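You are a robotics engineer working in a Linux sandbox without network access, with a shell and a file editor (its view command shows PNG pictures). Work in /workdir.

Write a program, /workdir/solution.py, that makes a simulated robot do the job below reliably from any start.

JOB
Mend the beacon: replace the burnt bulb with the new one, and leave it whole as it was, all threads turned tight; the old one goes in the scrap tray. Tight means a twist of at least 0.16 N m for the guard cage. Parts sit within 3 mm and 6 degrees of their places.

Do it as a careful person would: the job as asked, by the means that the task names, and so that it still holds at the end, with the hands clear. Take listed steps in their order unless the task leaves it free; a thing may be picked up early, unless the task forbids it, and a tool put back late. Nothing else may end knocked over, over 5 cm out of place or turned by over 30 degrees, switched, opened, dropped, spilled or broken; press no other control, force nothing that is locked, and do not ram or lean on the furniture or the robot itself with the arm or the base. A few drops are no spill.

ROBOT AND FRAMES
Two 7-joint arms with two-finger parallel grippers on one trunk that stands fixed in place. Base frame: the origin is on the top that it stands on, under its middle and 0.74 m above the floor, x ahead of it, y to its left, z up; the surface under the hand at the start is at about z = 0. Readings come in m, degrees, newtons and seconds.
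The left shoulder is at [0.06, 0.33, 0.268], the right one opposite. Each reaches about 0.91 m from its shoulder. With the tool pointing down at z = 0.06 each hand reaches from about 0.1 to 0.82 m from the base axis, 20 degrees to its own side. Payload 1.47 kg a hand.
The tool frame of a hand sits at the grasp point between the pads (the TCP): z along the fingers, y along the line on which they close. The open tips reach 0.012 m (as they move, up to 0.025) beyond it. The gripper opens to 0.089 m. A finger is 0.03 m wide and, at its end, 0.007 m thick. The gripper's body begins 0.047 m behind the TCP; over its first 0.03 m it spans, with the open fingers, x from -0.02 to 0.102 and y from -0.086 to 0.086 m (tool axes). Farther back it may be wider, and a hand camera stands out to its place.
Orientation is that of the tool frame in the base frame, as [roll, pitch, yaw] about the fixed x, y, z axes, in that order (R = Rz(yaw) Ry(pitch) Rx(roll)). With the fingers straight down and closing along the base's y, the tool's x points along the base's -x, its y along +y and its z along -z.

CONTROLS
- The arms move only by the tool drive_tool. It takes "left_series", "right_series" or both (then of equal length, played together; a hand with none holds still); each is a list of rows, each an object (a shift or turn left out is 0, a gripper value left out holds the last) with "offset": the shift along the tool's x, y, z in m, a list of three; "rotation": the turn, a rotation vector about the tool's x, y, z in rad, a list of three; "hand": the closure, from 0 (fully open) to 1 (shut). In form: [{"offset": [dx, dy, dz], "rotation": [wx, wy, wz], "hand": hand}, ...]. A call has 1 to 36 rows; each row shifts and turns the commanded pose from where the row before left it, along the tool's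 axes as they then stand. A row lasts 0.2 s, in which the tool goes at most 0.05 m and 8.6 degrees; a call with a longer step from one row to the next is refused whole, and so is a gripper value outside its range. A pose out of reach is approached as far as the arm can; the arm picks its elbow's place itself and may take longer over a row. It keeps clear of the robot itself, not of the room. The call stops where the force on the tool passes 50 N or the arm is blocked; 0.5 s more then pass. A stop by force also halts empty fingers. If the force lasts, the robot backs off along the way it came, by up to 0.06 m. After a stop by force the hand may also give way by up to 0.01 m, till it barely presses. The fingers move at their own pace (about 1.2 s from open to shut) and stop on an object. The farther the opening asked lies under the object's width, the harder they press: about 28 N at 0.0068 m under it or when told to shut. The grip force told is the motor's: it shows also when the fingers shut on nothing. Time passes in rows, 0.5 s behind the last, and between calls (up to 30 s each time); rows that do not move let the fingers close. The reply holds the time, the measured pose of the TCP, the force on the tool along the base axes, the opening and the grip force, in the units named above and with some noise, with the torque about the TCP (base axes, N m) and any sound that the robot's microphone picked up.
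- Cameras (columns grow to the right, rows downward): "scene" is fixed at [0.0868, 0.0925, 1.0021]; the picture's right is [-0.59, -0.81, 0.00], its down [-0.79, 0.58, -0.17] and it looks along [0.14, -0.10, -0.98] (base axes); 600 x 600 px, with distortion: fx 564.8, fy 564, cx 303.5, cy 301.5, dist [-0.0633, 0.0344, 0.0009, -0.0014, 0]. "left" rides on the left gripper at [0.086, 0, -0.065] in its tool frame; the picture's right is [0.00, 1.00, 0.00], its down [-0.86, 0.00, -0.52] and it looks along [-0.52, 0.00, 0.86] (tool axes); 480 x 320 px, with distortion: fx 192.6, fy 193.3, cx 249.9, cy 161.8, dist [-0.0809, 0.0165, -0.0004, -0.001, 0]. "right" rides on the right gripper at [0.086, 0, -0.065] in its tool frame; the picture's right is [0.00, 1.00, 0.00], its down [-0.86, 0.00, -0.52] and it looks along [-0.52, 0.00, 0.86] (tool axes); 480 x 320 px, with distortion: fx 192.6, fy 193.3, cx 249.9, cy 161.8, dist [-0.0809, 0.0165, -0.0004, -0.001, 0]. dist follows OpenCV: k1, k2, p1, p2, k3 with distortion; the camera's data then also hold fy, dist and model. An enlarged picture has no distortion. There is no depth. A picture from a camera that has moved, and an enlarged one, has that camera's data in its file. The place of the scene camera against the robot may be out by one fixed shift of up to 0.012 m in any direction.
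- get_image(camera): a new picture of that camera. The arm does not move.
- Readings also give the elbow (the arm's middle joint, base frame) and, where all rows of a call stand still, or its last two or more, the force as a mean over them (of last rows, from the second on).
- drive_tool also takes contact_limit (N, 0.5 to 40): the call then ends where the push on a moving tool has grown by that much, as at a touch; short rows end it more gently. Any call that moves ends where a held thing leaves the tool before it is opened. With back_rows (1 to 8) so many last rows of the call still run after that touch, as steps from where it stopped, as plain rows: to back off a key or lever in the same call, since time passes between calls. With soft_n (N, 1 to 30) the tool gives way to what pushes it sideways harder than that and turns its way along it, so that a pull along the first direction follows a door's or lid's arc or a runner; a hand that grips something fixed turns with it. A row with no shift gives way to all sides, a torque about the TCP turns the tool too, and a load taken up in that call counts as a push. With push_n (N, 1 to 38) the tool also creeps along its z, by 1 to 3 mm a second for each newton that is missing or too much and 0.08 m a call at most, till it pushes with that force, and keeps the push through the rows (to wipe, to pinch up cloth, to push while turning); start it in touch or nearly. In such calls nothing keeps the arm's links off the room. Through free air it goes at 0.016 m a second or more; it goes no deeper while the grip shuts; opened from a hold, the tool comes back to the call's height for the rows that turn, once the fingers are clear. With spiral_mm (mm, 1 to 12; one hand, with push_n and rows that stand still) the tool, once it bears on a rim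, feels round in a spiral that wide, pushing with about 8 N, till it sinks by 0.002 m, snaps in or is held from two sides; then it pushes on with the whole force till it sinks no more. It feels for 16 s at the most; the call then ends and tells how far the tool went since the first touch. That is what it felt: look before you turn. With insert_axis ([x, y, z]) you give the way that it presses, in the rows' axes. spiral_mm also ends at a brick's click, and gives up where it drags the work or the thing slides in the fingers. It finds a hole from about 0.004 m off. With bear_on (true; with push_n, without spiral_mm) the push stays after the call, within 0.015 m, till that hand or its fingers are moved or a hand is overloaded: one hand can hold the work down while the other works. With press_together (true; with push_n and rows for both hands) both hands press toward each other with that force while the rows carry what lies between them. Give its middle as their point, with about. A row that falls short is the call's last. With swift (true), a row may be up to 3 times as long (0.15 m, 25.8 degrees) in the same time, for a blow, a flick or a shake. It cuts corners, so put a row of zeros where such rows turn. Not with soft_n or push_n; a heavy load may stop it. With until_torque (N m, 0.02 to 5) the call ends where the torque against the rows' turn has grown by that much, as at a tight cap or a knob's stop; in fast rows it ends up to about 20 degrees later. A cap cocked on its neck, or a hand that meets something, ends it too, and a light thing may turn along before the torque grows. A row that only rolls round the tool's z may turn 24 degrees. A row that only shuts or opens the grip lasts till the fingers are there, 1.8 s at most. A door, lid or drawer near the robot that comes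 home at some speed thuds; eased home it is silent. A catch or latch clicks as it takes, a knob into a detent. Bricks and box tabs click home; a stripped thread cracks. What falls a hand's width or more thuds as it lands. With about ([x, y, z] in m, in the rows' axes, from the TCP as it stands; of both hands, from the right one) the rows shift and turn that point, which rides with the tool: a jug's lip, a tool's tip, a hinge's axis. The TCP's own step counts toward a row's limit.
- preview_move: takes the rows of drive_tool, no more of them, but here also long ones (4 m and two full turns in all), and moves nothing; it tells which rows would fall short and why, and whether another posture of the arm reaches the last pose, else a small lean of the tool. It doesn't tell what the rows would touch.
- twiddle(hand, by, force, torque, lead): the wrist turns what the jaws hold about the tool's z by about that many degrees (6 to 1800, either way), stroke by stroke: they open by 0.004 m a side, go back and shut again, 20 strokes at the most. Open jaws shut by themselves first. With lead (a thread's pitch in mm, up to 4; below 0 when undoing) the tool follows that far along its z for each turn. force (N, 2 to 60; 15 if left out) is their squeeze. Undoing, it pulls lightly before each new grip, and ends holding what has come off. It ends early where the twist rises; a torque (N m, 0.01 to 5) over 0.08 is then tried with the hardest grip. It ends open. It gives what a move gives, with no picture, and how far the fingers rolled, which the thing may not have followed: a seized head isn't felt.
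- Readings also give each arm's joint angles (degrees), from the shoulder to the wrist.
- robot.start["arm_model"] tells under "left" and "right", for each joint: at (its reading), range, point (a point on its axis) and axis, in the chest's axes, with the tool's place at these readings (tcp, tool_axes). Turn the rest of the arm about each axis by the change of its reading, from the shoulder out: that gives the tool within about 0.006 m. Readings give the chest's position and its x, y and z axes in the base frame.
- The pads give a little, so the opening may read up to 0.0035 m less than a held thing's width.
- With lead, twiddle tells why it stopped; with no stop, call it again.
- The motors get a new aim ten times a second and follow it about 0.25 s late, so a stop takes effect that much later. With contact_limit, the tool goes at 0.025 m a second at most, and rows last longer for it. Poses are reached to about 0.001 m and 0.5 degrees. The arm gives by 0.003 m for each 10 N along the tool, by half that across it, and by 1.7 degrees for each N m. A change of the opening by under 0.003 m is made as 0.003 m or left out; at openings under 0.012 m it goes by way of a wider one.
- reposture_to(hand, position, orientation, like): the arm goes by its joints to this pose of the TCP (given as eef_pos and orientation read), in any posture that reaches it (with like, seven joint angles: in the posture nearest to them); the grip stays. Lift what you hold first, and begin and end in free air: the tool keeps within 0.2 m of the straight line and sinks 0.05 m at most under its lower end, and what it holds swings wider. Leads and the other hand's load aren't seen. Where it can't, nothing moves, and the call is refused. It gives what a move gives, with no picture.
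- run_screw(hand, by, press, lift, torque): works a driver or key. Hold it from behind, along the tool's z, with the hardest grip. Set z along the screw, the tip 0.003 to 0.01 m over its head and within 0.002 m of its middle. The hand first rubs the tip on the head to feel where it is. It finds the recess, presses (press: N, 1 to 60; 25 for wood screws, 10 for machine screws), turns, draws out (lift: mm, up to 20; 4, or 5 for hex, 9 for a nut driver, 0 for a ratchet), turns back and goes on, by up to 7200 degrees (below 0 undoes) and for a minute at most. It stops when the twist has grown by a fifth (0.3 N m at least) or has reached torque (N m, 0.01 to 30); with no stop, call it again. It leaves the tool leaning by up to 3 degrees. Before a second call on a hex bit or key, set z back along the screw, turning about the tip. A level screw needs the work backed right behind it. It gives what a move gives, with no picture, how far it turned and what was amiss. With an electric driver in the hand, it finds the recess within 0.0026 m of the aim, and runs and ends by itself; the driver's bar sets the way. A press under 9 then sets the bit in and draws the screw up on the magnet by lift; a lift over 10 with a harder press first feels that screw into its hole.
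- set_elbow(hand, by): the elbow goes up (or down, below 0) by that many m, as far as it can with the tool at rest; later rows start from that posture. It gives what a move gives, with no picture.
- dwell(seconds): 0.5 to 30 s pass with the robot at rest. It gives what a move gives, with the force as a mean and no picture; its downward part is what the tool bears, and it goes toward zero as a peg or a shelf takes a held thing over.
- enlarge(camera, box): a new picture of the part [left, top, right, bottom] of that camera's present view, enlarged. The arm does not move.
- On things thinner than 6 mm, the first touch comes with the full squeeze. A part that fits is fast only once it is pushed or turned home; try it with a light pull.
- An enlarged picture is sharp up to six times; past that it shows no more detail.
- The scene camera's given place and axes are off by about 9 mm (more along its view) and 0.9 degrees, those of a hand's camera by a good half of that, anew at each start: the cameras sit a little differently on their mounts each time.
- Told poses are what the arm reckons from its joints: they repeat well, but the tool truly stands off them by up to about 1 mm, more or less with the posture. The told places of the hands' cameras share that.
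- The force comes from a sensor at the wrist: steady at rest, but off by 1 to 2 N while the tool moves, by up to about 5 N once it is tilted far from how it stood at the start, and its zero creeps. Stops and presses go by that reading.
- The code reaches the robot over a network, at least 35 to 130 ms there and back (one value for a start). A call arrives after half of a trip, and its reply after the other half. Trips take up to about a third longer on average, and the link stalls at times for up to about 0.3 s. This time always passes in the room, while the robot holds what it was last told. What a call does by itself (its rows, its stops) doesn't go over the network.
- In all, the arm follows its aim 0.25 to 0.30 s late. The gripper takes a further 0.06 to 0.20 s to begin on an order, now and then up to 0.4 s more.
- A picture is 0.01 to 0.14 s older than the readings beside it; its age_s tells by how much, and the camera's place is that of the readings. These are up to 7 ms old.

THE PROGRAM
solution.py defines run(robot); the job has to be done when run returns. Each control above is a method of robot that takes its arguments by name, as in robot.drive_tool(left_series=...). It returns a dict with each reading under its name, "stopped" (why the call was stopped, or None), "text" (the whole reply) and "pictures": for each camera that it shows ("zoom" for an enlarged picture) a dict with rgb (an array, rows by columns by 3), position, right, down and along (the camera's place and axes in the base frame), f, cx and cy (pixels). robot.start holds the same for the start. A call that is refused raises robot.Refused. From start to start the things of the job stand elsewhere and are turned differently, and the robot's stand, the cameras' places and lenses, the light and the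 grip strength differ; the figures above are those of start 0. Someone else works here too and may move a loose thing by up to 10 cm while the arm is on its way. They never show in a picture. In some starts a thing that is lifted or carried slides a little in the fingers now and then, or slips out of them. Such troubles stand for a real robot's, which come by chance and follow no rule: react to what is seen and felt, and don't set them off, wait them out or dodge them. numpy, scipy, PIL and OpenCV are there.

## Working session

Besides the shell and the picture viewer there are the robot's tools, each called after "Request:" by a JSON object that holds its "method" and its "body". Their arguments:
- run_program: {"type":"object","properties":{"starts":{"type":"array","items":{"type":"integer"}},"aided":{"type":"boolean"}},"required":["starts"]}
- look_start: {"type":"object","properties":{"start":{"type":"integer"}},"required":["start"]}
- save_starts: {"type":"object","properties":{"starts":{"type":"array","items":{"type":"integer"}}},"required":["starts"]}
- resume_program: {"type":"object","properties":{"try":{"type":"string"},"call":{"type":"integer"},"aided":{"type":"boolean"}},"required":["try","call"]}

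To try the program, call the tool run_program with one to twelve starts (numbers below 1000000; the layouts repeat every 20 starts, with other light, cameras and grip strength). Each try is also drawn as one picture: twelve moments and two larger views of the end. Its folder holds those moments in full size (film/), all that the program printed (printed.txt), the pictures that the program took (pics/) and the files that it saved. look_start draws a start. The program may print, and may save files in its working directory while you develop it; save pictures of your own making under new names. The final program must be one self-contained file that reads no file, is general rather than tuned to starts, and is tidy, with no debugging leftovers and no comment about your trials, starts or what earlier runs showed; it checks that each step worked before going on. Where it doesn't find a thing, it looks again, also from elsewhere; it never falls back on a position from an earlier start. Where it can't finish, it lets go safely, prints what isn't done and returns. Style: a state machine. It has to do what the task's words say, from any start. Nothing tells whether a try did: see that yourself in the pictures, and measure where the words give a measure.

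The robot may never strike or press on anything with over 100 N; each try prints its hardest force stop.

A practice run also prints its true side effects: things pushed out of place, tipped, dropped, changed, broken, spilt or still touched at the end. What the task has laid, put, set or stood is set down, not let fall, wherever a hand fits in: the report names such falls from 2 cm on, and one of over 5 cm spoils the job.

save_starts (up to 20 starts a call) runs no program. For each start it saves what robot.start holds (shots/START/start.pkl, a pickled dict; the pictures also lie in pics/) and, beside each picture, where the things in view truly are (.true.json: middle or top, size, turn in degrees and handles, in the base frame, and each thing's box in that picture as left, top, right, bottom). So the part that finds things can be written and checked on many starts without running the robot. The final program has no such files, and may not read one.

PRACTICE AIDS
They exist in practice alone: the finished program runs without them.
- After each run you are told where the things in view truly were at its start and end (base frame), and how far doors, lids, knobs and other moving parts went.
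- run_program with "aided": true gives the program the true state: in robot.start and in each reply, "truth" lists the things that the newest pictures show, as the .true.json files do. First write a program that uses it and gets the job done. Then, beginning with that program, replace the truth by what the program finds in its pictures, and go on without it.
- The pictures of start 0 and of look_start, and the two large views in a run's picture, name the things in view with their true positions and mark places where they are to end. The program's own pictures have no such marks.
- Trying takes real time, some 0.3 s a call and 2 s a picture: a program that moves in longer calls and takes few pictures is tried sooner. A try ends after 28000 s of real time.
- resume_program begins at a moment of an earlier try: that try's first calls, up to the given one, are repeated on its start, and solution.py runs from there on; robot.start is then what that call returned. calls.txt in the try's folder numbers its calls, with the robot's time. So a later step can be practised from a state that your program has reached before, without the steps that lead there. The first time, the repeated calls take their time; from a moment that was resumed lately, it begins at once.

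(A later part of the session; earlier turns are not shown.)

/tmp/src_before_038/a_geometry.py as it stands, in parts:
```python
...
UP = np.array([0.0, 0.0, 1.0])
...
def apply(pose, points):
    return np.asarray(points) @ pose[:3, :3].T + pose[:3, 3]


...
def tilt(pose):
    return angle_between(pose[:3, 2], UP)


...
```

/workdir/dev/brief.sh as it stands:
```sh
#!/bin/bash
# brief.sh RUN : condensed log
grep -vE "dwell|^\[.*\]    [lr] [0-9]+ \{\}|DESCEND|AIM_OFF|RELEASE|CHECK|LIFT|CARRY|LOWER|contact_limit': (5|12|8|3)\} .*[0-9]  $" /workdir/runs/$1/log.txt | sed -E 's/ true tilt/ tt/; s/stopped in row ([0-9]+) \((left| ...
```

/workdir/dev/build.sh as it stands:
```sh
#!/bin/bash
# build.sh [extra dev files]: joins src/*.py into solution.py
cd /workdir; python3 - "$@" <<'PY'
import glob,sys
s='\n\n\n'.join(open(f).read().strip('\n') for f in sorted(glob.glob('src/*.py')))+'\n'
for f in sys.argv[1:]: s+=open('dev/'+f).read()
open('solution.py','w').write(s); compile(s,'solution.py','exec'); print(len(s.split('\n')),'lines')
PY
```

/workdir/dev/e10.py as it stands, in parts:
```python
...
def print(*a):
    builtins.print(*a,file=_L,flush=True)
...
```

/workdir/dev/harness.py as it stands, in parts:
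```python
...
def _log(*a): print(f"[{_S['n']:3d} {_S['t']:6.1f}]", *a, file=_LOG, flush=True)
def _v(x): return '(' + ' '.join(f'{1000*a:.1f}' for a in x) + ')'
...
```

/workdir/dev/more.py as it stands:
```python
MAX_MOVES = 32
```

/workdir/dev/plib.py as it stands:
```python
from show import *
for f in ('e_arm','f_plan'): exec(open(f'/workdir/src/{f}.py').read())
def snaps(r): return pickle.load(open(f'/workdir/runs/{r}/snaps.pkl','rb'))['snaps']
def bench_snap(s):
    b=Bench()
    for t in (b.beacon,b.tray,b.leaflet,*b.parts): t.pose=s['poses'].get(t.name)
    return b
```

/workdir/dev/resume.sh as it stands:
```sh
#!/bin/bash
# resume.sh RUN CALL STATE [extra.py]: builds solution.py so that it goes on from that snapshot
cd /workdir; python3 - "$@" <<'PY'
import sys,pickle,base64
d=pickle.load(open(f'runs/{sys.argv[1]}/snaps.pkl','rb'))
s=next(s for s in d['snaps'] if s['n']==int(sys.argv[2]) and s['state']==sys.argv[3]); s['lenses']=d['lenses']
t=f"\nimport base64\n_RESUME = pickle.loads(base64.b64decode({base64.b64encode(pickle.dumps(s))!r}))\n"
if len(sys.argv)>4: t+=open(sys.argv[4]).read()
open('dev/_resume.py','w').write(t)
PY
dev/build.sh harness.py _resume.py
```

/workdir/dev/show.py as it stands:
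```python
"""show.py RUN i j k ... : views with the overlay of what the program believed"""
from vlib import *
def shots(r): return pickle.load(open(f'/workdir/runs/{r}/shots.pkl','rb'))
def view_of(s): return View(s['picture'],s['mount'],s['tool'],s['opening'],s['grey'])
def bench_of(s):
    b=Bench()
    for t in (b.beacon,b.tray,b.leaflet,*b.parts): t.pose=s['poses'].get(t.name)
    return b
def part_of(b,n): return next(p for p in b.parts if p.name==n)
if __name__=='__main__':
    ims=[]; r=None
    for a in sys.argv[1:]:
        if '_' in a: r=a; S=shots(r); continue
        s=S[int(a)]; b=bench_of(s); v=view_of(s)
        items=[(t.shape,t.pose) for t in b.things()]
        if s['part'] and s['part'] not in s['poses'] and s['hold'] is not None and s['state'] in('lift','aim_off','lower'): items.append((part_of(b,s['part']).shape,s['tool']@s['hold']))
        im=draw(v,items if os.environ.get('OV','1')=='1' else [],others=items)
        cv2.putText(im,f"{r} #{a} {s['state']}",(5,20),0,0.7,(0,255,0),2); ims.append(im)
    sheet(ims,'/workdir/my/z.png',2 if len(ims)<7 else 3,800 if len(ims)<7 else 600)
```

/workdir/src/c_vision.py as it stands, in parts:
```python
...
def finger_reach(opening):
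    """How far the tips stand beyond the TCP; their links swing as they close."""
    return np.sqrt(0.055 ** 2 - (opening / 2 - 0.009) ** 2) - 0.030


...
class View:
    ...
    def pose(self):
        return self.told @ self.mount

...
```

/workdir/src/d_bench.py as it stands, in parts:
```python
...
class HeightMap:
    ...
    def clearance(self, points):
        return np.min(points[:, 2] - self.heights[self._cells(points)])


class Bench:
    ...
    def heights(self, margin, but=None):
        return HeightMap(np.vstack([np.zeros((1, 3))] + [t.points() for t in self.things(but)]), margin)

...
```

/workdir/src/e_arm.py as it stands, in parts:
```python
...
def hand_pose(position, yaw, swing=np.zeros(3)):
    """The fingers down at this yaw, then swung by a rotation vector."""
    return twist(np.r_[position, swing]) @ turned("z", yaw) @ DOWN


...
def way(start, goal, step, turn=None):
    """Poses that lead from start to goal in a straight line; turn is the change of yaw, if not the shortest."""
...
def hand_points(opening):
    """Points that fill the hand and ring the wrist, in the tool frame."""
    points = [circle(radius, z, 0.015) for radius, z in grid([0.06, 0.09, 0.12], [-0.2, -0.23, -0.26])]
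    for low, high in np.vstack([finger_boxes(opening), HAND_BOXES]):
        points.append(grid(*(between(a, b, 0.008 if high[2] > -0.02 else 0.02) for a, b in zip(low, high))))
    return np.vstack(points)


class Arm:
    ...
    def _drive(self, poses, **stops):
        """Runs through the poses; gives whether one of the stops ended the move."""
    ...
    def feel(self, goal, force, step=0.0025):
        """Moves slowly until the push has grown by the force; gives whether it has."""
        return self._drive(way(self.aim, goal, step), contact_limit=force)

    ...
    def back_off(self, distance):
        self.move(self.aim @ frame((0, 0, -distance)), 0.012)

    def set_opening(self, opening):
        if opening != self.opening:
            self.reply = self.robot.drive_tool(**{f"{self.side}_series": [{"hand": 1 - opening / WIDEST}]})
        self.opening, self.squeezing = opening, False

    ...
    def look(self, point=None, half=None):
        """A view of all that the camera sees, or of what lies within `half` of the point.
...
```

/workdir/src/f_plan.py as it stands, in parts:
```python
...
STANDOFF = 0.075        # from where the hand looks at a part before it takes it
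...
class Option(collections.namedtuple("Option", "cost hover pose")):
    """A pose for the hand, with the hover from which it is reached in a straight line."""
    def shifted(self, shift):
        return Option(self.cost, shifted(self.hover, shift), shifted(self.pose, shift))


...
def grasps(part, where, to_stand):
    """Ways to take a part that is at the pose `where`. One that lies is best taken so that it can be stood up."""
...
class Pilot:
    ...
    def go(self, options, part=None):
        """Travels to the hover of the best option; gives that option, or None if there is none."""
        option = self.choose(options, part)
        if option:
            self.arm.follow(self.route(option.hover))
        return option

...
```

```bash
cd /workdir; dev/brief.sh 039_start102 200 | head -40
```

```text
[170    0.0] SHOVE burnt bulb TRAY left elbow (53.9 278.0 561.0)
[171  325.4] CHANGE_ARM burnt bulb TRAY left elbow (52.0 277.2 560.9)
[175  337.1]    l 0 {'hand': 'left', 'position': [0.42, 0.58, 0.36], 'orientation': [-180.0, 0.0, -126.12777991953071], 'like': [57.1, -43.2, -20.5, 119.2, -14.1, 101.8, -141.2]} p=(420.0 579.9 359.9)
[178  343.9] CALIBRATE burnt bulb TRAY right elbow (116.1 -277.0 556.0)
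[190  361.2]   calibrate #4 1.2s 4 views 0.73 mount (-6.7 -2.4 -10.2) [-0.46 -0.6   0.11] beacon (289.7 99.9 0.0) tilt 0.0 yaw -90
[190  361.2] APPROACH burnt bulb TRAY right elbow (101.9 -256.0 552.9)
[192  364.4] MAKE_ROOM burnt bulb TRAY right elbow (101.9 -256.0 552.9)
[192  364.4] SHOVE burnt bulb TRAY right elbow (101.9 -256.0 552.9)
[193  366.3] CHANGE_ARM burnt bulb TRAY right elbow (101.9 -256.0 552.9)
[196  378.9]    r 0 {'hand': 'right', 'position': [0.42, -0.58, 0.36], 'orientation': [180.0, 0.0, 108.29796366973729], 'like': [41.6, -12.1, -4.0, 97.8, -0.8, 94.4, -142.3]} p=(420.0 -579.9 360.3) F=
[196  378.9] APPROACH burnt bulb TRAY left elbow (45.0 381.2 561.1)
[198  380.5] MAKE_ROOM burnt bulb TRAY left elbow (45.0 380.0 561.1)
[198  380.5] SHOVE burnt bulb TRAY left elbow (45.0 380.0 561.1)
[199  382.7] CHANGE_ARM burnt bulb TRAY left elbow (45.0 380.0 561.1)
[202  387.7]    l 0 {'hand': 'left', 'position': [0.42, 0.58, 0.36], 'orientation': [-180.0, 0.0, -126.12777991953071], 'like': [57.1, -43.2, -20.5, 119.2, -14.1, 101.8, -141.2]} p=(419.9 579.4 359.6)
[202  387.7] APPROACH burnt bulb TRAY right elbow (54.1 -364.8 564.1)
[204  389.4] MAKE_ROOM burnt bulb TRAY right elbow (54.1 -364.8 564.1)
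[204  389.4] SHOVE burnt bulb TRAY right elbow (54.1 -364.8 564.1)
[205  391.1] CHANGE_ARM burnt bulb TRAY right elbow (54.1 -364.8 564.1)
[208  396.4]    r 0 {'hand': 'right', 'position': [0.42, -0.58, 0.36], 'orientation': [180.0, 0.0, 108.29796366973729], 'like': [41.6, -12.1, -4.0, 97.8, -0.8, 94.4, -142.3]} p=(420.2 -579.6 359.5) F=
[208  396.4] APPROACH burnt bulb TRAY left elbow (46.0 379.0 560.9)
[210  398.3] MAKE_ROOM burnt bulb TRAY left elbow (46.0 379.0 560.9)
[210  398.3] SHOVE burnt bulb TRAY left elbow (46.0 379.0 560.9)
[211  400.4] CHANGE_ARM burnt bulb TRAY left elbow (46.0 379.0 560.9)
[214  405.4]    l 0 {'hand': 'left', 'position': [0.42, 0.58, 0.36], 'orientation': [-180.0, 0.0, -126.12777991953071], 'like': [57.1, -43.2, -20.5, 119.2, -14.1, 101.8, -141.2]} p=(420.1 580.6 359.6)
[214  405.4] APPROACH burnt bulb TRAY right elbow (55.0 -363.1 564.0)
[216  407.0] MAKE_ROOM burnt bulb TRAY right elbow (55.0 -363.1 564.0)
[216  407.0] SHOVE burnt bulb TRAY right elbow (55.0 -363.1 564.0)
[217  409.0] CHANGE_ARM burnt bulb TRAY right elbow (55.0 -363.1 564.0)
[220  414.9]    r 0 {'hand': 'right', 'position': [0.42, -0.58, 0.36], 'orientation': [180.0, 0.0, 108.29796366973729], 'like': [41.6, -12.1, -4.0, 97.8, -0.8, 94.4, -142.3]} p=(419.8 -579.9 360.4) F=
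[220  414.9] APPROACH burnt bulb TRAY left elbow (44.9 380.0 560.9)
[222  416.6] MAKE_ROOM burnt bulb TRAY left elbow (44.9 380.0 560.9)
[222  416.6] SHOVE burnt bulb TRAY left elbow (44.9 380.0 560.9)
[223  418.6] CHANGE_ARM burnt bulb TRAY left elbow (44.9 380.0 560.9)
[226  423.7]    l 0 {'hand': 'left', 'position': [0.42, 0.58, 0.36], 'orientation': [-180.0, 0.0, -126.12777991953071], 'like': [57.1, -43.2, -20.5, 119.2, -14.1, 101.8, -141.2]} p=(419.4 580.1 360.0)
[226  423.7] APPROACH burnt bulb TRAY right elbow (56.0 -362.1 564.1)
[228  425.3] MAKE_ROOM burnt bulb TRAY right elbow (56.0 -362.1 564.1)
[228  425.3] SHOVE burnt bulb TRAY right elbow (56.0 -362.1 564.1)
[229  427.3] CHANGE_ARM burnt bulb TRAY right elbow (56.0 -362.1 564.1)
[232  433.1]    r 0 {'hand': 'right', 'position': [0.42, -0.58, 0.36], 'orientation': [180.0, 0.0, 108.29796366973729], 'like': [41.6, -12.1, -4.0, 97.8, -0.8, 94.4, -142.3]} p=(419.6 -579.5 360.1) F=
```

```bash
cd /workdir; cat > dev/drag.py <<'EOF'
def _first(job, state):
    arm, part, pilot = job.arm, job.part, job.pilot
    def tell(tag):
        arm.look(part.middle(), 0.1); t = _S['truth'].get('burnt bulb'); _log(tag, t, 'hand', _v(arm.pose[:3, 3]))
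        return np.array(t['centre'])
    arm.set_opening(0.0)
    middle = part.middle()
    for travel in ((-0.11, 0, 0), (0.04, 0, 0), (-0.04, 0, 0), (-0.03, -0.02, 0)):
        top = middle * (1, 1, 0) + (0.045 + finger_reach(0)) * UP
        start = pilot.go([Option(0, hand_pose(top + STANDOFF * UP, yaw), hand_pose(top, yaw)) for yaw in range(0, 360, 90)])
        arm.feel(start.pose, 4, 0.005)
        arm.feel(shifted(start.pose, -0.03 * UP), 3)
        arm._drive(way(arm.aim, shifted(arm.aim, travel), 0.004), push_n=4)
        arm.back_off(STANDOFF)
        middle = tell(f'after {travel}')
    return None
EOF
dev/resume.sh 038_start102 170 shove dev/drag.py
```

```text
1851 lines
```

Request:
{"method": "resume_program", "body": {"try": "038_start102", "call": 170, "aided": true}}

```text
start 102: the program ran to its end; ended at 386 s after 31 calls; force stops 1, the hardest at 50 N; side effects: bn burnt was dropped, not set down; picture: runs/040_start102/film.png
truly, at the start (base frame, m): bulb middle [0.175, 0.163, 0.029], turned 152.0 degrees; beacon dome middle [0.29, 0.1, 0.095], turned -90.0 degrees; guard cage middle [0.29, 0.1, 0.106], turned -90.0 degrees; scrap tray top [0.3, -0.13, 0.004], turned -90.0 degrees; leaflet middle [0.521, 0.143, 0.133], turned -100.0 degrees; scrap tray middle [0.3, -0.13, 0.015], turned -90.0 degrees
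truly, at the end (base frame, m): bulb middle [0.175, 0.163, 0.029], turned 152.0 degrees; holding collar middle [0.426, 0.282, 0.013], turned 36.0 degrees; beacon dome middle [0.18, -0.04, 0.037], turned -160.0 degrees; guard cage middle [0.34, 0.3, 0.048], turned -51.0 degrees; burnt bulb middle [0.293, -0.042, 0.015], turned -7.0 degrees; scrap tray top [0.299, -0.133, 0.004], turned -90.0 degrees; scrap tray middle [0.299, -0.133, 0.015], turned -90.0 degrees; leaflet middle [0.521, 0.143, 0.133], turned -100.0 degrees; box of spare seals middle [0.695, -0.535, 0.03], turned -86.0 degrees
```

```bash
cd /workdir; cut -c1-260 runs/040_start102/log.txt
```

```text
[174  332.2]    l 16 {'contact_limit': 4} p=(354.1 -26.1 68.2) F=[-0.1, -0.1, -0.6] Tz=-0.01 w=0.0 j7=-19.0 e=0.53  
[175  334.6]    l 12 {'contact_limit': 3} p=(354.7 -25.9 51.6) F=[-0.7, 0.2, 0.4] Tz=-0.01 w=0.0 j7=-17.0 e=0.52 stopped in row 9 (left hand): the force on the too 
[176  340.8]    l 28 {'push_n': 4} p=(245.0 -26.1 38.4) F=[-0.4, 0.0, -0.7] Tz=0.0 w=0.0 j7=-6.7 e=0.54  
[178  343.2] after (-0.11, 0, 0) {'name': 'burnt bulb', 'centre': [0.331, -0.025, 0.015], 'size': [0.038, 0.038, 0.058], 'yaw': 54.0, 'tilt': 97, 'foot_top_z': [-0.011, 0.042]} hand (244.7 -26.3 113.7)
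[181  349.8]    l 16 {'contact_limit': 4} p=(331.2 -24.7 69.4) F=[-0.5, -0.2, -0.1] Tz=-0.01 w=0.0 j7=-17.6 e=0.53  
[182  352.2]    l 12 {'contact_limit': 3} p=(331.5 -25.4 52.6) F=[-0.5, 0.0, 0.1] Tz=-0.01 w=0.0 j7=-15.2 e=0.53 stopped in row 9 (left hand): the force on the too 
[183  354.8]    l 10 {'push_n': 4} p=(371.1 -24.8 45.6) F=[-0.4, 0.0, -0.2] Tz=-0.01 w=0.0 j7=-17.5 e=0.51  
[185  357.2] after (0.04, 0, 0) {'name': 'burnt bulb', 'centre': [0.331, -0.029, 0.015], 'size': [0.038, 0.038, 0.058], 'yaw': -11.0, 'tilt': 99, 'foot_top_z': [-0.008, 0.038]} hand (370.9 -25.2 119.8)
[188  363.3]    l 16 {'contact_limit': 4} p=(331.3 -28.6 69.2) F=[-0.7, -0.1, -0.3] Tz=-0.01 w=0.0 j7=-18.0 e=0.53  
[189  365.7]    l 12 {'contact_limit': 3} p=(331.3 -29.0 51.1) F=[-1.0, 0.0, 0.1] Tz=-0.02 w=0.0 j7=-15.4 e=0.53 stopped in row 9 (left hand): the force on the too 
[190  368.4]    l 10 {'push_n': 4} p=(295.2 -30.6 55.4) F=[4.9, -1.1, 9.1] Tz=-0.01 w=0.0 j7=-13.0 e=0.54  
[191  369.4]    dwell (295.2 -30.6 55.4) (420.8 -580.1 359.2)
[193  372.9]    dwell (290.9 -28.7 125.1) (420.8 -580.0 359.2)
[194  372.9] after (-0.04, 0, 0) {'name': 'burnt bulb', 'centre': [0.307, -0.032, 0.015], 'size': [0.038, 0.038, 0.058], 'yaw': -8.0, 'tilt': 99, 'foot_top_z': [-0.008, 0.038]} hand (291.4 -28.6 125.0)
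[197  378.8]    l 16 {'contact_limit': 4} p=(307.0 -32.0 69.6) F=[-0.2, 0.2, -0.3] Tz=-0.01 w=0.0 j7=-16.3 e=0.54  
[198  381.2]    l 12 {'contact_limit': 3} p=(306.9 -31.9 51.3) F=[-0.6, 0.1, -0.4] Tz=0.0 w=0.0 j7=-13.4 e=0.53 stopped in row 9 (left hand): the force on the too 
[199  383.1]    l 10 {'push_n': 4} p=(292.7 -41.0 51.4) F=[-0.6, -0.1, -0.6] Tz=-0.01 w=0.0 j7=-11.2 e=0.53 stopped in row 7 (left hand): the force on the too ['stops so far: 1, the hardest at 50 N']
[200  385.5]    l 9 {} p=(292.9 -41.3 126.4) F=[-0.5, -0.4, -0.6] Tz=-0.01 w=0.0 j7=-25.8 e=0.56  ['stops so far: 1, the hardest at 50 N']
[201  385.5] after (-0.03, -0.02, 0) {'name': 'burnt bulb', 'centre': [0.293, -0.042, 0.015], 'size': [0.038, 0.038, 0.058], 'yaw': -7.0, 'tilt': 99, 'foot_top_z': [-0.008, 0.038]} hand (293.0 -41.4 126.3)
[201  385.5] END moves 5 upsets 2 handovers 0 twist None trouble None cpu 3
```

```bash
cd /workdir/dev; cat > t26.py <<'EOF'
from plib import *
def boxes2(opening):
    half, tip = opening / 2, finger_reach(opening)
    boxes = [((-0.025, -0.086, -0.08), (0.022, 0.086, -0.046))]
    for depth, outer, top, bottom in ((0.0155, half + 0.008, tip - 0.012, tip),(0.016, half + 0.013, tip - 0.024, tip - 0.012),
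                                      (0.016, half + 0.017, tip - 0.036, tip - 0.024),
                                      (0.02, half + 0.03, tip - 0.05, tip - 0.036),
                                      (0.02, half + 0.045, -0.046, tip - 0.05)):
        boxes.append(((-depth, half, top), (depth, outer, bottom)))
        boxes.append(((-depth, -outer, top), (depth, -half, bottom)))
    return np.array(boxes)
for r in sorted(os.listdir('/workdir/runs')):
    if r[:3] not in ('037','038'): continue
    n=0; last=None
    for s in snaps(r):
        if s['state']!='shove': continue
        b=bench_snap(s); part=part_of(b,s['part'])
        if last is not None and np.allclose(last,part.pose): continue
        last=part.pose; n+=1
        if n>3: break
        res=[]
        for g,m in ((0.022,0.004),(0.008,0.004),(0.008,0.0)):
            hand = hand_points(part.width + g) + (finger_reach(part.width) - finger_reach(part.width + g)) * UP
            H=b.heights(m,but=part)
            res.append(sum(H.clearance(np.vstack([apply(o.pose + k * (o.hover - o.pose), hand) for k in (0, 0.3, 0.6, 1)]))>=0.002 for o in grasps(part,part.pose,True)))
        print(r,s['n'],part.name,(part.middle()*1000).round(),round(tilt(part.pose)),[int(x) for x in res])
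EOF
python3 t26.py
```

```text
037_start100 166 burnt bulb [283. -71.  15.] 98 [0, 2, 10]
037_start100 298 new bulb [177. 197.  29.] 0 [6, 6, 6]
037_start100 321 new bulb [177. 198.  29.] 0 [6, 6, 6]
037_start101 299 holding collar [539. 400.  13.] 0 [18, 18, 18]
037_start102 187 burnt bulb [366. -43.  15.] 99 [0, 0, 0]
037_start102 209 burnt bulb [399. -68.  15.] 99 [0, 0, 0]
037_start102 230 burnt bulb [410. -92.  15.] 99 [0, 0, 1]
037_start104 273 dome [181.  59.  37.] 0 [18, 18, 18]
037_start105 272 dome [50. 83. 25.] 88 [50, 51, 51]
037_start105 323 dome [ 18. 107.  24.] 89 [49, 50, 50]
037_start105 352 dome [-15. 132.  25.] 90 [48, 49, 49]
037_start106 285 dome [ 393. -215.   25.] 88 [0, 0, 0]
037_start106 302 dome [ 402. -222.   25.] 88 [0, 0, 0]
037_start106 321 dome [ 410. -231.   24.] 88 [0, 0, 8]
037_start108 156 new bulb [291. 123.  29.] 0 [0, 0, 0]
037_start108 170 new bulb [289. 131.  29.] 0 [0, 0, 2]
037_start110 233 holding collar [222. -27.  13.] 180 [5, 6, 6]
037_start110 259 holding collar [191.  -9.  14.] 179 [6, 6, 6]
038_start100 169 burnt bulb [289. -82.  16.] 99 [0, 0, 0]
038_start100 200 burnt bulb [313. -87.  16.] 98 [0, 0, 0]
038_start100 224 burnt bulb [379. -87.  16.] 99 [0, 0, 0]
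038_start102 170 burnt bulb [354. -25.  15.] 98 [0, 0, 0]
038_start102 193 burnt bulb [415. -31.  16.] 98 [0, 0, 0]
038_start112 289 guard cage [414. 423.  48.] 180 [0, 0, 0]
038_start117 257 guard cage [474.  52.  30.] 96 [0, 0, 0]
038_start117 280 guard cage [473.  53.  30.] 95 [0, 0, 0]
038_start117 300 guard cage [453.  83.  29.] 95 [0, 0, 0]
```

```bash
cd /workdir; rm dev/drag.py; dev/resume.sh 038_start103 109 search dev/more.py
```

```text
1836 lines
```

Request:
{"method": "resume_program", "body": {"try": "038_start103", "call": 109, "aided": true}}

```text
start 103: the program ran to its end; ended at 639 s after 227 calls; force stops 0; side effects: none; picture: runs/041_start103/film.png
truly, at the start (base frame, m): bulb middle [0.405, -0.032, 0.029], turned 116.0 degrees; beacon dome middle [0.29, -0.05, 0.095], turned -90.0 degrees; guard cage middle [0.29, -0.05, 0.106], turned -90.0 degrees; scrap tray top [0.3, -0.28, 0.004], turned -90.0 degrees; scrap tray middle [0.3, -0.28, 0.015], turned -90.0 degrees; leaflet middle [0.623, -0.122, 0.133], turned -85.0 degrees
truly, at the end (base frame, m): bulb middle [0.29, -0.05, 0.087], turned 92.0 degrees; beacon dome middle [0.29, -0.051, 0.095], turned -177.0 degrees; guard cage middle [0.29, -0.05, 0.106], turned -26.0 degrees; burnt bulb middle [0.301, -0.281, 0.033], turned -90.0 degrees; scrap tray top [0.3, -0.28, 0.004], turned -90.0 degrees; box of beacon domes middle [0.68, 0.55, 0.05], turned -87.0 degrees; box of spare seals middle [0.695, -0.685, 0.03], turned -86.0 degrees
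The beacon is mended; the cage was turned to 0.31 N m.
```

```bash
cd /workdir; dev/brief.sh 041_start103 170 | grep -iE "dome|END|UPSET|SHOVE" | head -80; dev/resume.sh 038_start114 378 search dev/more.py
```

```text
[109    0.0] SEARCH dome TABLE left elbow (148.1 244.8 539.1)
[112  212.4]   candidates #0 0.9s dome [0] 0.71 (464.9 -106.8 36.8) tilt 2.3 yaw -0 ERR (5.9 -1.8 -0.2) tt 180 yaw -104.0 | 0.63 (462.4 -106.1 37.0) tilt 2.0 yaw 0 ERR (3
[113  212.4]   confirm #1 0.2s dome 0.77 (458.9 -104.0 36.7) tilt 179.2 yaw 179 ERR (-0.1 1.0 -0.3) tt 180 yaw -104.0
[114  212.4]   confirm #2 0.3s dome 0.68 (462.7 -104.0 37.2) tilt 3.1 yaw 2 ERR (3.7 1.0 0.2) tt 180 yaw -104.0
[115  212.4]   confirm #3 0.1s dome 0.30 (335.1 -224.2 37.0) tilt 2.1 yaw -0 ERR (-123.9 -119.2 0.0) tt 180 yaw -104.0
[121  223.5]   pinpoint #5 0.5s dome 0.80 (458.7 -104.5 36.1) tilt 179.8 yaw 179 ERR (-0.3 0.5 -0.9) tt 180 yaw -104.0
[204  374.7] APPROACH dome SOCKET left elbow (80.9 289.0 562.2)
[208  382.8]   confirm #25 0.2s dome 0.85 (458.8 -104.4 35.2) tilt 178.7 yaw 179 ERR (-0.2 0.6 -1.8) tt 180 yaw -104.0
[212  388.3]   between_jaws #26 0.0s dome 0.92 (458.8 -105.1 34.6) tilt 178.6 yaw 179 ERR (-0.2 -0.1 -2.4) tt 180 yaw -104.0
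[215  391.9]   in_hand #27 0.1s dome 0.89 hold (4.3 0.0 11.6) swing 118.8 | (459.6 -107.5 66.1) tilt 174.9 yaw -178 ERR (-0.4 -2.5 -0.9) tt 179 yaw -104.0
[218  403.2]   in_hand #28 0.2s dome 0.70 hold (4.4 0.1 11.6) swing 118.8 | (440.8 -21.4 135.5) tilt 89.9 yaw 3 ERR (-3.2 0.6 1.5) tt 92 yaw 177.0
[225  421.3]   confirm #29 0.2s dome 0.76 (436.5 -20.5 26.0) tilt 90.2 yaw -0 ERR (-0.5 0.5 -0.0) tt 90 yaw 180.0
[225  421.3] APPROACH dome SOCKET left elbow (245.0 150.0 414.9)
[228  425.6]   confirm #30 0.2s dome 0.63 (436.4 -20.2 24.9) tilt 89.5 yaw -1 ERR (-0.6 0.8 -1.1) tt 90 yaw 180.0
[232  431.0]   between_jaws #31 0.1s dome 0.78 (436.6 -21.1 24.3) tilt 89.8 yaw -1 ERR (-0.4 -0.1 -1.7) tt 90 yaw 180.0
[235  435.2]   in_hand #32 0.3s dome 0.83 hold (33.7 1.1 49.2) swing 44.8 | (435.9 -20.7 54.0) tilt 89.4 yaw -2 ERR (-0.1 0.3 -1.0) tt 90 yaw 180.0
[238  445.3]   in_hand #33 0.3s dome 0.87 hold (33.7 1.0 48.8) swing 44.8 | (439.9 -20.4 147.6) tilt 0.8 yaw -93 ERR (-0.1 0.6 0.6) tt 1 yaw -180.0
[246  465.1]   confirm #34 0.3s dome 0.66 (440.7 -18.6 35.9) tilt 0.5 yaw -93 ERR (0.7 2.4 -1.1) tt 0 yaw -180.0
[246  465.1] APPROACH dome SOCKET left elbow (234.9 159.9 438.8)
[249  469.0]   confirm #35 0.3s dome 0.84 (439.5 -21.1 37.5) tilt 0.3 yaw -93 ERR (-0.5 -0.1 0.5) tt 0 yaw -180.0
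[253  474.8]   between_jaws #36 0.1s dome 0.84 (439.6 -21.1 37.1) tilt 0.6 yaw -93 ERR (-0.4 -0.1 0.1) tt 0 yaw -180.0
[256  479.0]   in_hand #37 0.3s dome 0.75 hold (-0.7 0.4 52.9) swing 0.6 | (439.6 -21.1 66.9) tilt 0.1 yaw -93 ERR (-0.4 -0.1 -0.1) tt 0 yaw -180.0
[259  484.1]   in_hand #38 0.3s dome 0.71 hold (-0.8 0.5 52.9) swing 0.6 | (289.2 -49.3 182.7) tilt 0.7 yaw -90 ERR (0.2 0.7 0.7) tt 1 yaw -177.0
[265  500.5]   confirm #39 0.2s dome 0.83 (289.5 -49.8 95.1) tilt 0.1 yaw -90 ERR (-0.5 1.2 0.1) tt 0 yaw -177.0
[336  639.2] END moves 11 upsets 1 handovers 0 twist 0.31 trouble None cpu 52
1836 lines
```

Request:
{"method": "resume_program", "body": {"try": "038_start114", "call": 378, "aided": true}}

```text
start 114: the program ran to its end; ended at 1145 s after 165 calls; force stops 0; side effects: none; picture: runs/042_start114/film.png
truly, at the start (base frame, m): bulb middle [0.171, 0.014, 0.029], turned -13.0 degrees; beacon dome middle [0.29, 0.1, 0.095], turned -90.0 degrees; guard cage middle [0.29, 0.1, 0.106], turned -90.0 degrees; scrap tray top [0.3, -0.13, 0.004], turned -90.0 degrees; leaflet middle [0.537, 0.235, 0.133], turned -110.0 degrees; scrap tray middle [0.3, -0.13, 0.015], turned -90.0 degrees
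truly, at the end (base frame, m): beacon dome middle [0.289, 0.1, 0.095], turned 173.0 degrees; guard cage middle [0.29, 0.1, 0.106], turned -26.0 degrees; burnt bulb middle [0.299, -0.13, 0.033], turned -90.0 degrees; scrap tray top [0.3, -0.13, 0.004], turned -90.0 degrees; box of beacon domes middle [0.68, 0.7, 0.05], turned -87.0 degrees; box of spare seals middle [0.695, -0.535, 0.03], turned -86.0 degrees
The beacon is mended; the cage was turned to 0.29 N m.
```

```bash
cd /workdir; dev/brief.sh 042_start114 170 | grep -iE "dome|END|UPSET|SHOVE" | head -80
```

```text
[378    0.0] SEARCH dome TABLE left elbow (-23.3 593.0 381.0)
[382  796.8]   confirm #1 0.2s dome 0.72 (397.8 391.1 37.1) tilt 0.0 yaw 58 ERR (-1.2 13.1 0.1) tt 151 yaw 53.0
[388  805.9]   pinpoint #3 16.5s dome 0.70 (398.3 378.0 37.1) tilt 150.4 yaw 104 ERR (-0.7 -0.0 0.1) tt 151 yaw 53.0
[388  805.9] APPROACH dome SOCKET left elbow (6.2 495.1 510.0)
[392  829.0]   confirm #4 0.2s dome 0.78 (398.6 377.4 36.6) tilt 150.9 yaw 105 ERR (-0.4 -0.6 -0.4) tt 151 yaw 53.0
[396  834.9]   between_jaws #5 0.1s dome 0.83 (398.3 377.4 36.3) tilt 151.1 yaw 104 ERR (-0.7 -0.6 -0.7) tt 151 yaw 53.0
[399  838.5]   in_hand #6 0.2s dome 0.92 hold (3.0 0.3 14.2) swing 118.7 | (399.0 377.0 64.6) tilt 149.5 yaw 105 ERR (-0.0 -1.0 -2.4) tt 151 yaw 53.0
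[402  849.2]   in_hand #7 0.1s dome 0.80 hold (3.1 0.4 14.1) swing 118.7 | (438.7 480.0 136.7) tilt 90.2 yaw 149 ERR (-1.3 -2.0 -0.3) tt 91 yaw -25.0
[409  867.9]   confirm #8 0.2s dome 0.85 (443.8 478.9 24.9) tilt 88.9 yaw 152 ERR (-1.2 -2.1 -1.1) tt 90 yaw -30.0
[409  867.9] APPROACH dome SOCKET left elbow (148.0 539.9 460.2)
[412  872.5]   confirm #9 0.2s dome 0.54 (445.2 481.1 24.1) tilt 88.6 yaw 153 ERR (0.2 0.1 -1.9) tt 90 yaw -30.0
[415  880.4]   confirm #10 0.2s dome 0.86 (446.3 483.3 25.1) tilt 89.2 yaw 152 ERR (1.3 2.3 -0.9) tt 90 yaw -30.0
[419  886.5]   between_jaws #11 0.0s dome 0.70 (446.2 483.1 25.6) tilt 90.7 yaw 149 ERR (1.2 2.1 -0.4) tt 90 yaw -30.0
[422  890.6]   in_hand #12 0.1s dome 0.75 hold (-42.2 0.7 34.7) swing 60.1 | (446.0 482.0 54.8) tilt 89.1 yaw 153 ERR (1.0 2.0 -1.2) tt 90 yaw -30.0
[425  901.6]   in_hand #13 0.2s dome 0.82 hold (-42.1 0.2 33.0) swing 60.9 | (401.2 380.7 147.8) tilt 0.9 yaw -149 ERR (-0.8 -0.3 -1.2) tt 1 yaw -109.0
[433  921.4]   confirm #14 0.2s dome 0.89 (400.3 380.1 37.3) tilt 0.3 yaw -149 ERR (-0.7 0.1 0.3) tt 0 yaw -109.0
[433  921.4] APPROACH dome SOCKET left elbow (152.1 594.0 370.9)
[436  929.1]   confirm #15 0.2s dome 0.86 (400.0 380.0 37.2) tilt 0.1 yaw -149 ERR (-1.0 0.0 0.2) tt 0 yaw -109.0
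[440  934.8]   between_jaws #16 0.1s dome 0.84 (400.4 380.0 36.6) tilt 0.9 yaw -149 ERR (-0.6 0.0 -0.4) tt 0 yaw -109.0
[443  938.9]   in_hand #17 0.2s dome 0.75 hold (0.0 0.3 53.4) swing 0.1 | (400.4 380.1 65.7) tilt 0.1 yaw -149 ERR (-0.6 0.1 -1.3) tt 0 yaw -109.0
[445  941.3] UPSET dome SOCKET left elbow (62.9 129.1 486.9) the part has left the fingers
[445  941.3] RECOVER dome SOCKET left elbow (62.9 129.1 486.9)
[447  944.7] SEARCH dome SOCKET left elbow (56.0 125.9 484.0)
[450  950.5]   candidates #18 0.2s dome [0] 1.00 (400.9 372.2 36.8) tilt 0.0 yaw 0 ERR (-1.1 1.2 -0.2) tt 0 yaw -99.0
[451  950.5]   confirm #19 0.2s dome 0.87 (401.8 371.8 36.4) tilt 0.1 yaw 0 ERR (-0.2 0.8 -0.6) tt 0 yaw -99.0
[457  959.6]   pinpoint #21 0.6s dome 0.83 (401.6 371.9 36.8) tilt 0.5 yaw 0 ERR (-0.4 0.9 -0.2) tt 0 yaw -99.0
[457  959.6] APPROACH dome SOCKET left elbow (112.9 60.0 382.9)
[460  962.8]   confirm #22 0.2s dome 0.86 (401.3 371.5 37.2) tilt 0.3 yaw 0 ERR (-0.7 0.5 0.2) tt 0 yaw -99.0
[464  968.4]   between_jaws #23 0.1s dome 0.86 (401.5 371.6 36.4) tilt 0.7 yaw -0 ERR (-0.5 0.6 -0.6) tt 0 yaw -99.0
[467  972.7]   in_hand #24 0.2s dome 0.78 hold (-0.4 0.2 52.8) swing 0.2 | (400.8 370.7 66.8) tilt 0.1 yaw 0 ERR (-1.2 -0.3 -0.2) tt 0 yaw -99.0
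[470  979.4]   in_hand #25 0.3s dome 0.75 hold (-0.6 0.3 52.9) swing 0.2 | (289.4 102.0 182.8) tilt 0.4 yaw -90 ERR (-0.6 1.0 -0.2) tt 0 yaw 171.0
[480 1016.0]   confirm #26 0.3s dome 0.74 (289.0 100.4 95.0) tilt 0.2 yaw -90 ERR (-0.0 0.4 0.0) tt 0 yaw 173.0
[543 1145.3] END moves 22 upsets 3 handovers 0 twist 0.29000000000000004 trouble None cpu 59
```

```bash
cd /workdir; dev/build.sh harness.py; cp -r src /tmp/src_before_043
```

```text
1832 lines
```

Request:
{"method": "run_program", "body": {"starts": [118,119,120,121,122,123,124,125,126,127,128,129], "aided": true}}

```text
start 118: the program ran to its end; ended at 515 s after 274 calls; force stops 0; side effects: none; picture: runs/043_start118/film.png
truly, at the start (base frame, m): bulb middle [0.368, 0.265, 0.029], turned 105.0 degrees; beacon dome middle [0.34, 0.1, 0.095], turned -90.0 degrees; guard cage middle [0.34, 0.1, 0.106], turned -90.0 degrees; scrap tray top [0.35, -0.13, 0.004], turned -90.0 degrees; leaflet middle [0.562, 0.216, 0.133], turned -85.0 degrees; scrap tray middle [0.35, -0.13, 0.015], turned -90.0 degrees
truly, at the end (base frame, m): bulb middle [0.34, 0.1, 0.087], turned 89.0 degrees; beacon dome middle [0.34, 0.1, 0.095], turned -86.0 degrees; guard cage middle [0.34, 0.1, 0.106], turned -85.0 degrees; burnt bulb middle [0.349, -0.131, 0.033], turned -90.0 degrees; scrap tray top [0.35, -0.13, 0.004], turned -90.0 degrees
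The beacon is mended; the cage was turned to 0.30 N m.

start 119: the program ran to its end; ended at 524 s after 276 calls; force stops 0; side effects: none; picture: runs/043_start119/film.png
truly, at the start (base frame, m): bulb middle [0.192, 0.037, 0.029], turned 63.0 degrees; beacon dome middle [0.34, 0.1, 0.095], turned -90.0 degrees; guard cage middle [0.34, 0.1, 0.106], turned -90.0 degrees; scrap tray top [0.35, -0.13, 0.004], turned -90.0 degrees; scrap tray middle [0.35, -0.13, 0.015], turned -90.0 degrees; leaflet middle [0.653, 0.049, 0.133], turned -77.0 degrees
truly, at the end (base frame, m): bulb middle [0.34, 0.1, 0.087], turned 91.0 degrees; beacon dome middle [0.341, 0.099, 0.095], turned -89.0 degrees; guard cage middle [0.34, 0.1, 0.106], turned -22.0 degrees; burnt bulb middle [0.349, -0.132, 0.033], turned -90.0 degrees; scrap tray top [0.35, -0.13, 0.004], turned -90.0 degrees
The beacon is mended; the cage was turned to 0.29 N m.

start 120: the program ran to its end; ended at 595 s after 322 calls; force stops 0; side effects: none; picture: runs/043_start120/film.png
truly, at the start (base frame, m): bulb middle [0.176, 0.198, 0.029], turned 89.0 degrees; beacon dome middle [0.29, 0.05, 0.095], turned -90.0 degrees; guard cage middle [0.29, 0.05, 0.106], turned -90.0 degrees; scrap tray top [0.3, -0.18, 0.004], turned -90.0 degrees; leaflet middle [0.61, 0.072, 0.133], turned -78.0 degrees; scrap tray middle [0.3, -0.18, 0.015], turned -90.0 degrees
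truly, at the end (base frame, m): beacon dome middle [0.29, 0.049, 0.095], turned -88.0 degrees; guard cage middle [0.29, 0.05, 0.106], turned -28.0 degrees; burnt bulb middle [0.299, -0.181, 0.033], turned -90.0 degrees; scrap tray top [0.3, -0.18, 0.004], turned -90.0 degrees; box of beacon domes middle [0.68, 0.65, 0.05], turned -87.0 degrees; box of spare seals middle [0.695, -0.585, 0.03], turned -86.0 degrees
The beacon is mended; the cage was turned to 0.29 N m.

start 121: the program ran to its end; ended at 580 s after 291 calls; force stops 0; side effects: none; picture: runs/043_start121/film.png
truly, at the start (base frame, m): bulb middle [0.281, 0.296, 0.029], turned -77.0 degrees; beacon dome middle [0.29, 0.05, 0.095], turned -90.0 degrees; guard cage middle [0.29, 0.05, 0.106], turned -90.0 degrees; scrap tray top [0.3, -0.18, 0.004], turned -90.0 degrees; leaflet middle [0.56, -0.029, 0.133], turned -79.0 degrees; scrap tray middle [0.3, -0.18, 0.015], turned -90.0 degrees
truly, at the end (base frame, m): bulb middle [0.29, 0.05, 0.087], turned -151.0 degrees; beacon dome middle [0.29, 0.049, 0.095], turned -90.0 degrees; guard cage middle [0.29, 0.05, 0.106], turned -25.0 degrees; burnt bulb middle [0.3, -0.18, 0.033], turned -90.0 degrees; scrap tray top [0.3, -0.18, 0.004], turned -90.0 degrees; box of beacon domes middle [0.68, 0.65, 0.05], turned -87.0 degrees; box of spare seals middle [0.695, -0.585, 0.03], turned -86.0 degrees
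The beacon is mended; the cage was turned to 0.29 N m.

start 122: the program ran to its end; ended at 522 s after 268 calls; force stops 0; side effects: none; picture: runs/043_start122/film.png
truly, at the start (base frame, m): bulb middle [0.175, 0.163, 0.029], turned 152.0 degrees; beacon dome middle [0.29, 0.1, 0.095], turned -90.0 degrees; guard cage middle [0.29, 0.1, 0.106], turned -90.0 degrees; scrap tray top [0.3, -0.13, 0.004], turned -90.0 degrees; scrap tray middle [0.3, -0.13, 0.015], turned -90.0 degrees; leaflet middle [0.521, 0.143, 0.133], turned -100.0 degrees
truly, at the end (base frame, m): bulb middle [0.29, 0.1, 0.087], turned 150.0 degrees; beacon dome middle [0.291, 0.1, 0.095], turned -89.0 degrees; guard cage middle [0.29, 0.1, 0.106], turned -26.0 degrees; burnt bulb middle [0.3, -0.132, 0.033], turned -90.0 degrees; scrap tray top [0.3, -0.13, 0.004], turned -90.0 degrees; box of beacon domes middle [0.68, 0.7, 0.05], turned -87.0 degrees; box of spare seals middle [0.695, -0.535, 0.03], turned -86.0 degrees
The beacon is mended; the cage was turned to 0.29 N m.

start 123: the program ran to its end; ended at 530 s after 283 calls; force stops 0; side effects: none; picture: runs/043_start123/film.png
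truly, at the start (base frame, m): bulb middle [0.405, -0.032, 0.029], turned 116.0 degrees; beacon dome middle [0.29, -0.05, 0.095], turned -90.0 degrees; guard cage middle [0.29, -0.05, 0.106], turned -90.0 degrees; scrap tray top [0.3, -0.28, 0.004], turned -90.0 degrees; scrap tray middle [0.3, -0.28, 0.015], turned -90.0 degrees; leaflet middle [0.623, -0.122, 0.133], turned -85.0 degrees
truly, at the end (base frame, m): bulb middle [0.29, -0.05, 0.087], turned 90.0 degrees; beacon dome middle [0.29, -0.051, 0.095], turned -91.0 degrees; guard cage middle [0.29, -0.05, 0.106], turned -25.0 degrees; burnt bulb middle [0.3, -0.281, 0.033], turned -90.0 degrees; scrap tray top [0.3, -0.28, 0.004], turned -90.0 degrees; box of beacon domes middle [0.68, 0.55, 0.05], turned -87.0 degrees; box of spare seals middle [0.695, -0.685, 0.03], turned -86.0 degrees
The beacon is mended; the cage was turned to 0.29 N m.

start 124: the program ran to its end; ended at 561 s after 289 calls; force stops 0; side effects: none; picture: runs/043_start124/film.png
truly, at the start (base frame, m): bulb middle [0.241, 0.221, 0.029], turned -78.0 degrees; beacon dome middle [0.34, 0.15, 0.095], turned -90.0 degrees; guard cage middle [0.34, 0.15, 0.106], turned -90.0 degrees; scrap tray top [0.35, -0.08, 0.004], turned -90.0 degrees; leaflet middle [0.599, 0.175, 0.133], turned -77.0 degrees; scrap tray middle [0.35, -0.08, 0.015], turned -90.0 degrees
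truly, at the end (base frame, m): bulb middle [0.34, 0.15, 0.087], turned -90.0 degrees; beacon dome middle [0.34, 0.15, 0.095], turned -89.0 degrees; guard cage middle [0.34, 0.15, 0.106], turned -41.0 degrees; burnt bulb middle [0.349, -0.078, 0.033], turned -90.0 degrees; scrap tray top [0.35, -0.08, 0.004], turned -90.0 degrees
The beacon is mended; the cage was turned to 0.30 N m.

start 125: the program ran to its end; ended at 532 s after 276 calls; force stops 0; side effects: none; picture: runs/043_start125/film.png
truly, at the start (base frame, m): bulb middle [0.46, 0.185, 0.029], turned -139.0 degrees; beacon dome middle [0.34, 0.15, 0.095], turned -90.0 degrees; guard cage middle [0.34, 0.15, 0.106], turned -90.0 degrees; scrap tray top [0.35, -0.08, 0.004], turned -90.0 degrees; scrap tray middle [0.35, -0.08, 0.015], turned -90.0 degrees
truly, at the end (base frame, m): bulb middle [0.34, 0.15, 0.087], turned -151.0 degrees; beacon dome middle [0.34, 0.15, 0.095], turned -90.0 degrees; guard cage middle [0.34, 0.15, 0.106], turned -90.0 degrees; burnt bulb middle [0.35, -0.08, 0.033], turned -90.0 degrees; scrap tray top [0.35, -0.08, 0.004], turned -90.0 degrees
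The beacon is mended; the cage was turned to 0.40 N m.

start 126: the program ran to its end; ended at 581 s after 297 calls; force stops 0; side effects: none; picture: runs/043_start126/film.png
truly, at the start (base frame, m): bulb middle [0.258, 0.187, 0.029], turned 70.0 degrees; beacon dome middle [0.29, 0.0, 0.095], turned -90.0 degrees; guard cage middle [0.29, 0.0, 0.106], turned -90.0 degrees; scrap tray top [0.3, -0.23, 0.004], turned -90.0 degrees; leaflet middle [0.588, -0.1, 0.133], turned -75.0 degrees; scrap tray middle [0.3, -0.23, 0.015], turned -90.0 degrees
truly, at the end (base frame, m): bulb middle [0.291, 0.0, 0.087], turned 91.0 degrees; beacon dome middle [0.29, 0.001, 0.095], turned -88.0 degrees; guard cage middle [0.29, 0.0, 0.106], turned -24.0 degrees; burnt bulb middle [0.301, -0.23, 0.033], turned -90.0 degrees; scrap tray top [0.3, -0.23, 0.004], turned -90.0 degrees; box of beacon domes middle [0.68, 0.6, 0.05], turned -87.0 degrees; box of spare seals middle [0.695, -0.635, 0.03], turned -86.0 degrees
The beacon is mended; the cage was turned to 0.29 N m.

start 127: the program ran to its end; ended at 533 s after 282 calls; force stops 0; side effects: none; picture: runs/043_start127/film.png
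truly, at the start (base frame, m): bulb middle [0.18, 0.124, 0.029], turned -97.0 degrees; beacon dome middle [0.29, 0.0, 0.095], turned -90.0 degrees; guard cage middle [0.29, 0.0, 0.106], turned -90.0 degrees; scrap tray top [0.3, -0.23, 0.004], turned -90.0 degrees; leaflet middle [0.581, 0.05, 0.133], turned -102.0 degrees; scrap tray middle [0.3, -0.23, 0.015], turned -90.0 degrees
truly, at the end (base frame, m): bulb middle [0.29, 0.0, 0.087], turned -89.0 degrees; beacon dome middle [0.291, 0.0, 0.095], turned -89.0 degrees; guard cage middle [0.29, 0.0, 0.106], turned -26.0 degrees; burnt bulb middle [0.299, -0.23, 0.033], turned -90.0 degrees; scrap tray top [0.3, -0.23, 0.004], turned -90.0 degrees; box of beacon domes middle [0.68, 0.6, 0.05], turned -87.0 degrees; box of spare seals middle [0.695, -0.635, 0.03], turned -86.0 degrees
The beacon is mended; the cage was turned to 0.30 N m.

start 128: the program ran to its end; ended at 564 s after 281 calls; force stops 0; side effects: none; picture: runs/043_start128/film.png
truly, at the start (base frame, m): bulb middle [0.292, 0.124, 0.029], turned -24.0 degrees; beacon dome middle [0.29, -0.05, 0.095], turned -90.0 degrees; guard cage middle [0.29, -0.05, 0.106], turned -90.0 degrees; scrap tray top [0.3, -0.28, 0.004], turned -90.0 degrees; scrap tray middle [0.3, -0.28, 0.015], turned -90.0 degrees; leaflet middle [0.551, -0.103, 0.133], turned -78.0 degrees
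truly, at the end (base frame, m): bulb middle [0.29, -0.05, 0.087], turned -31.0 degrees; beacon dome middle [0.29, -0.05, 0.095], turned -90.0 degrees; guard cage middle [0.29, -0.05, 0.106], turned -26.0 degrees; burnt bulb middle [0.3, -0.28, 0.033], turned -90.0 degrees; scrap tray top [0.3, -0.28, 0.004], turned -90.0 degrees; box of beacon domes middle [0.68, 0.55, 0.05], turned -87.0 degrees; box of spare seals middle [0.695, -0.685, 0.03], turned -86.0 degrees
The beacon is mended; the cage was turned to 0.31 N m.

start 129: the program ran to its end; ended at 602 s after 314 calls; force stops 0; side effects: none; picture: runs/043_start129/film.png
truly, at the start (base frame, m): bulb middle [0.134, 0.002, 0.029], turned 58.0 degrees; beacon dome middle [0.29, -0.05, 0.095], turned -90.0 degrees; guard cage middle [0.29, -0.05, 0.106], turned -90.0 degrees; scrap tray top [0.3, -0.28, 0.004], turned -90.0 degrees; leaflet middle [0.539, -0.031, 0.133], turned -94.0 degrees; scrap tray middle [0.3, -0.28, 0.015], turned -90.0 degrees
truly, at the end (base frame, m): bulb middle [0.29, -0.05, 0.087], turned 31.0 degrees; beacon dome middle [0.29, -0.051, 0.095], turned -90.0 degrees; guard cage middle [0.29, -0.05, 0.106], turned -31.0 degrees; burnt bulb middle [0.3, -0.281, 0.033], turned -90.0 degrees; scrap tray top [0.3, -0.28, 0.004], turned -90.0 degrees; box of beacon domes middle [0.68, 0.55, 0.05], turned -87.0 degrees; box of spare seals middle [0.695, -0.685, 0.03], turned -86.0 degrees
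The beacon is mended; the cage was turned to 0.29 N m.
```

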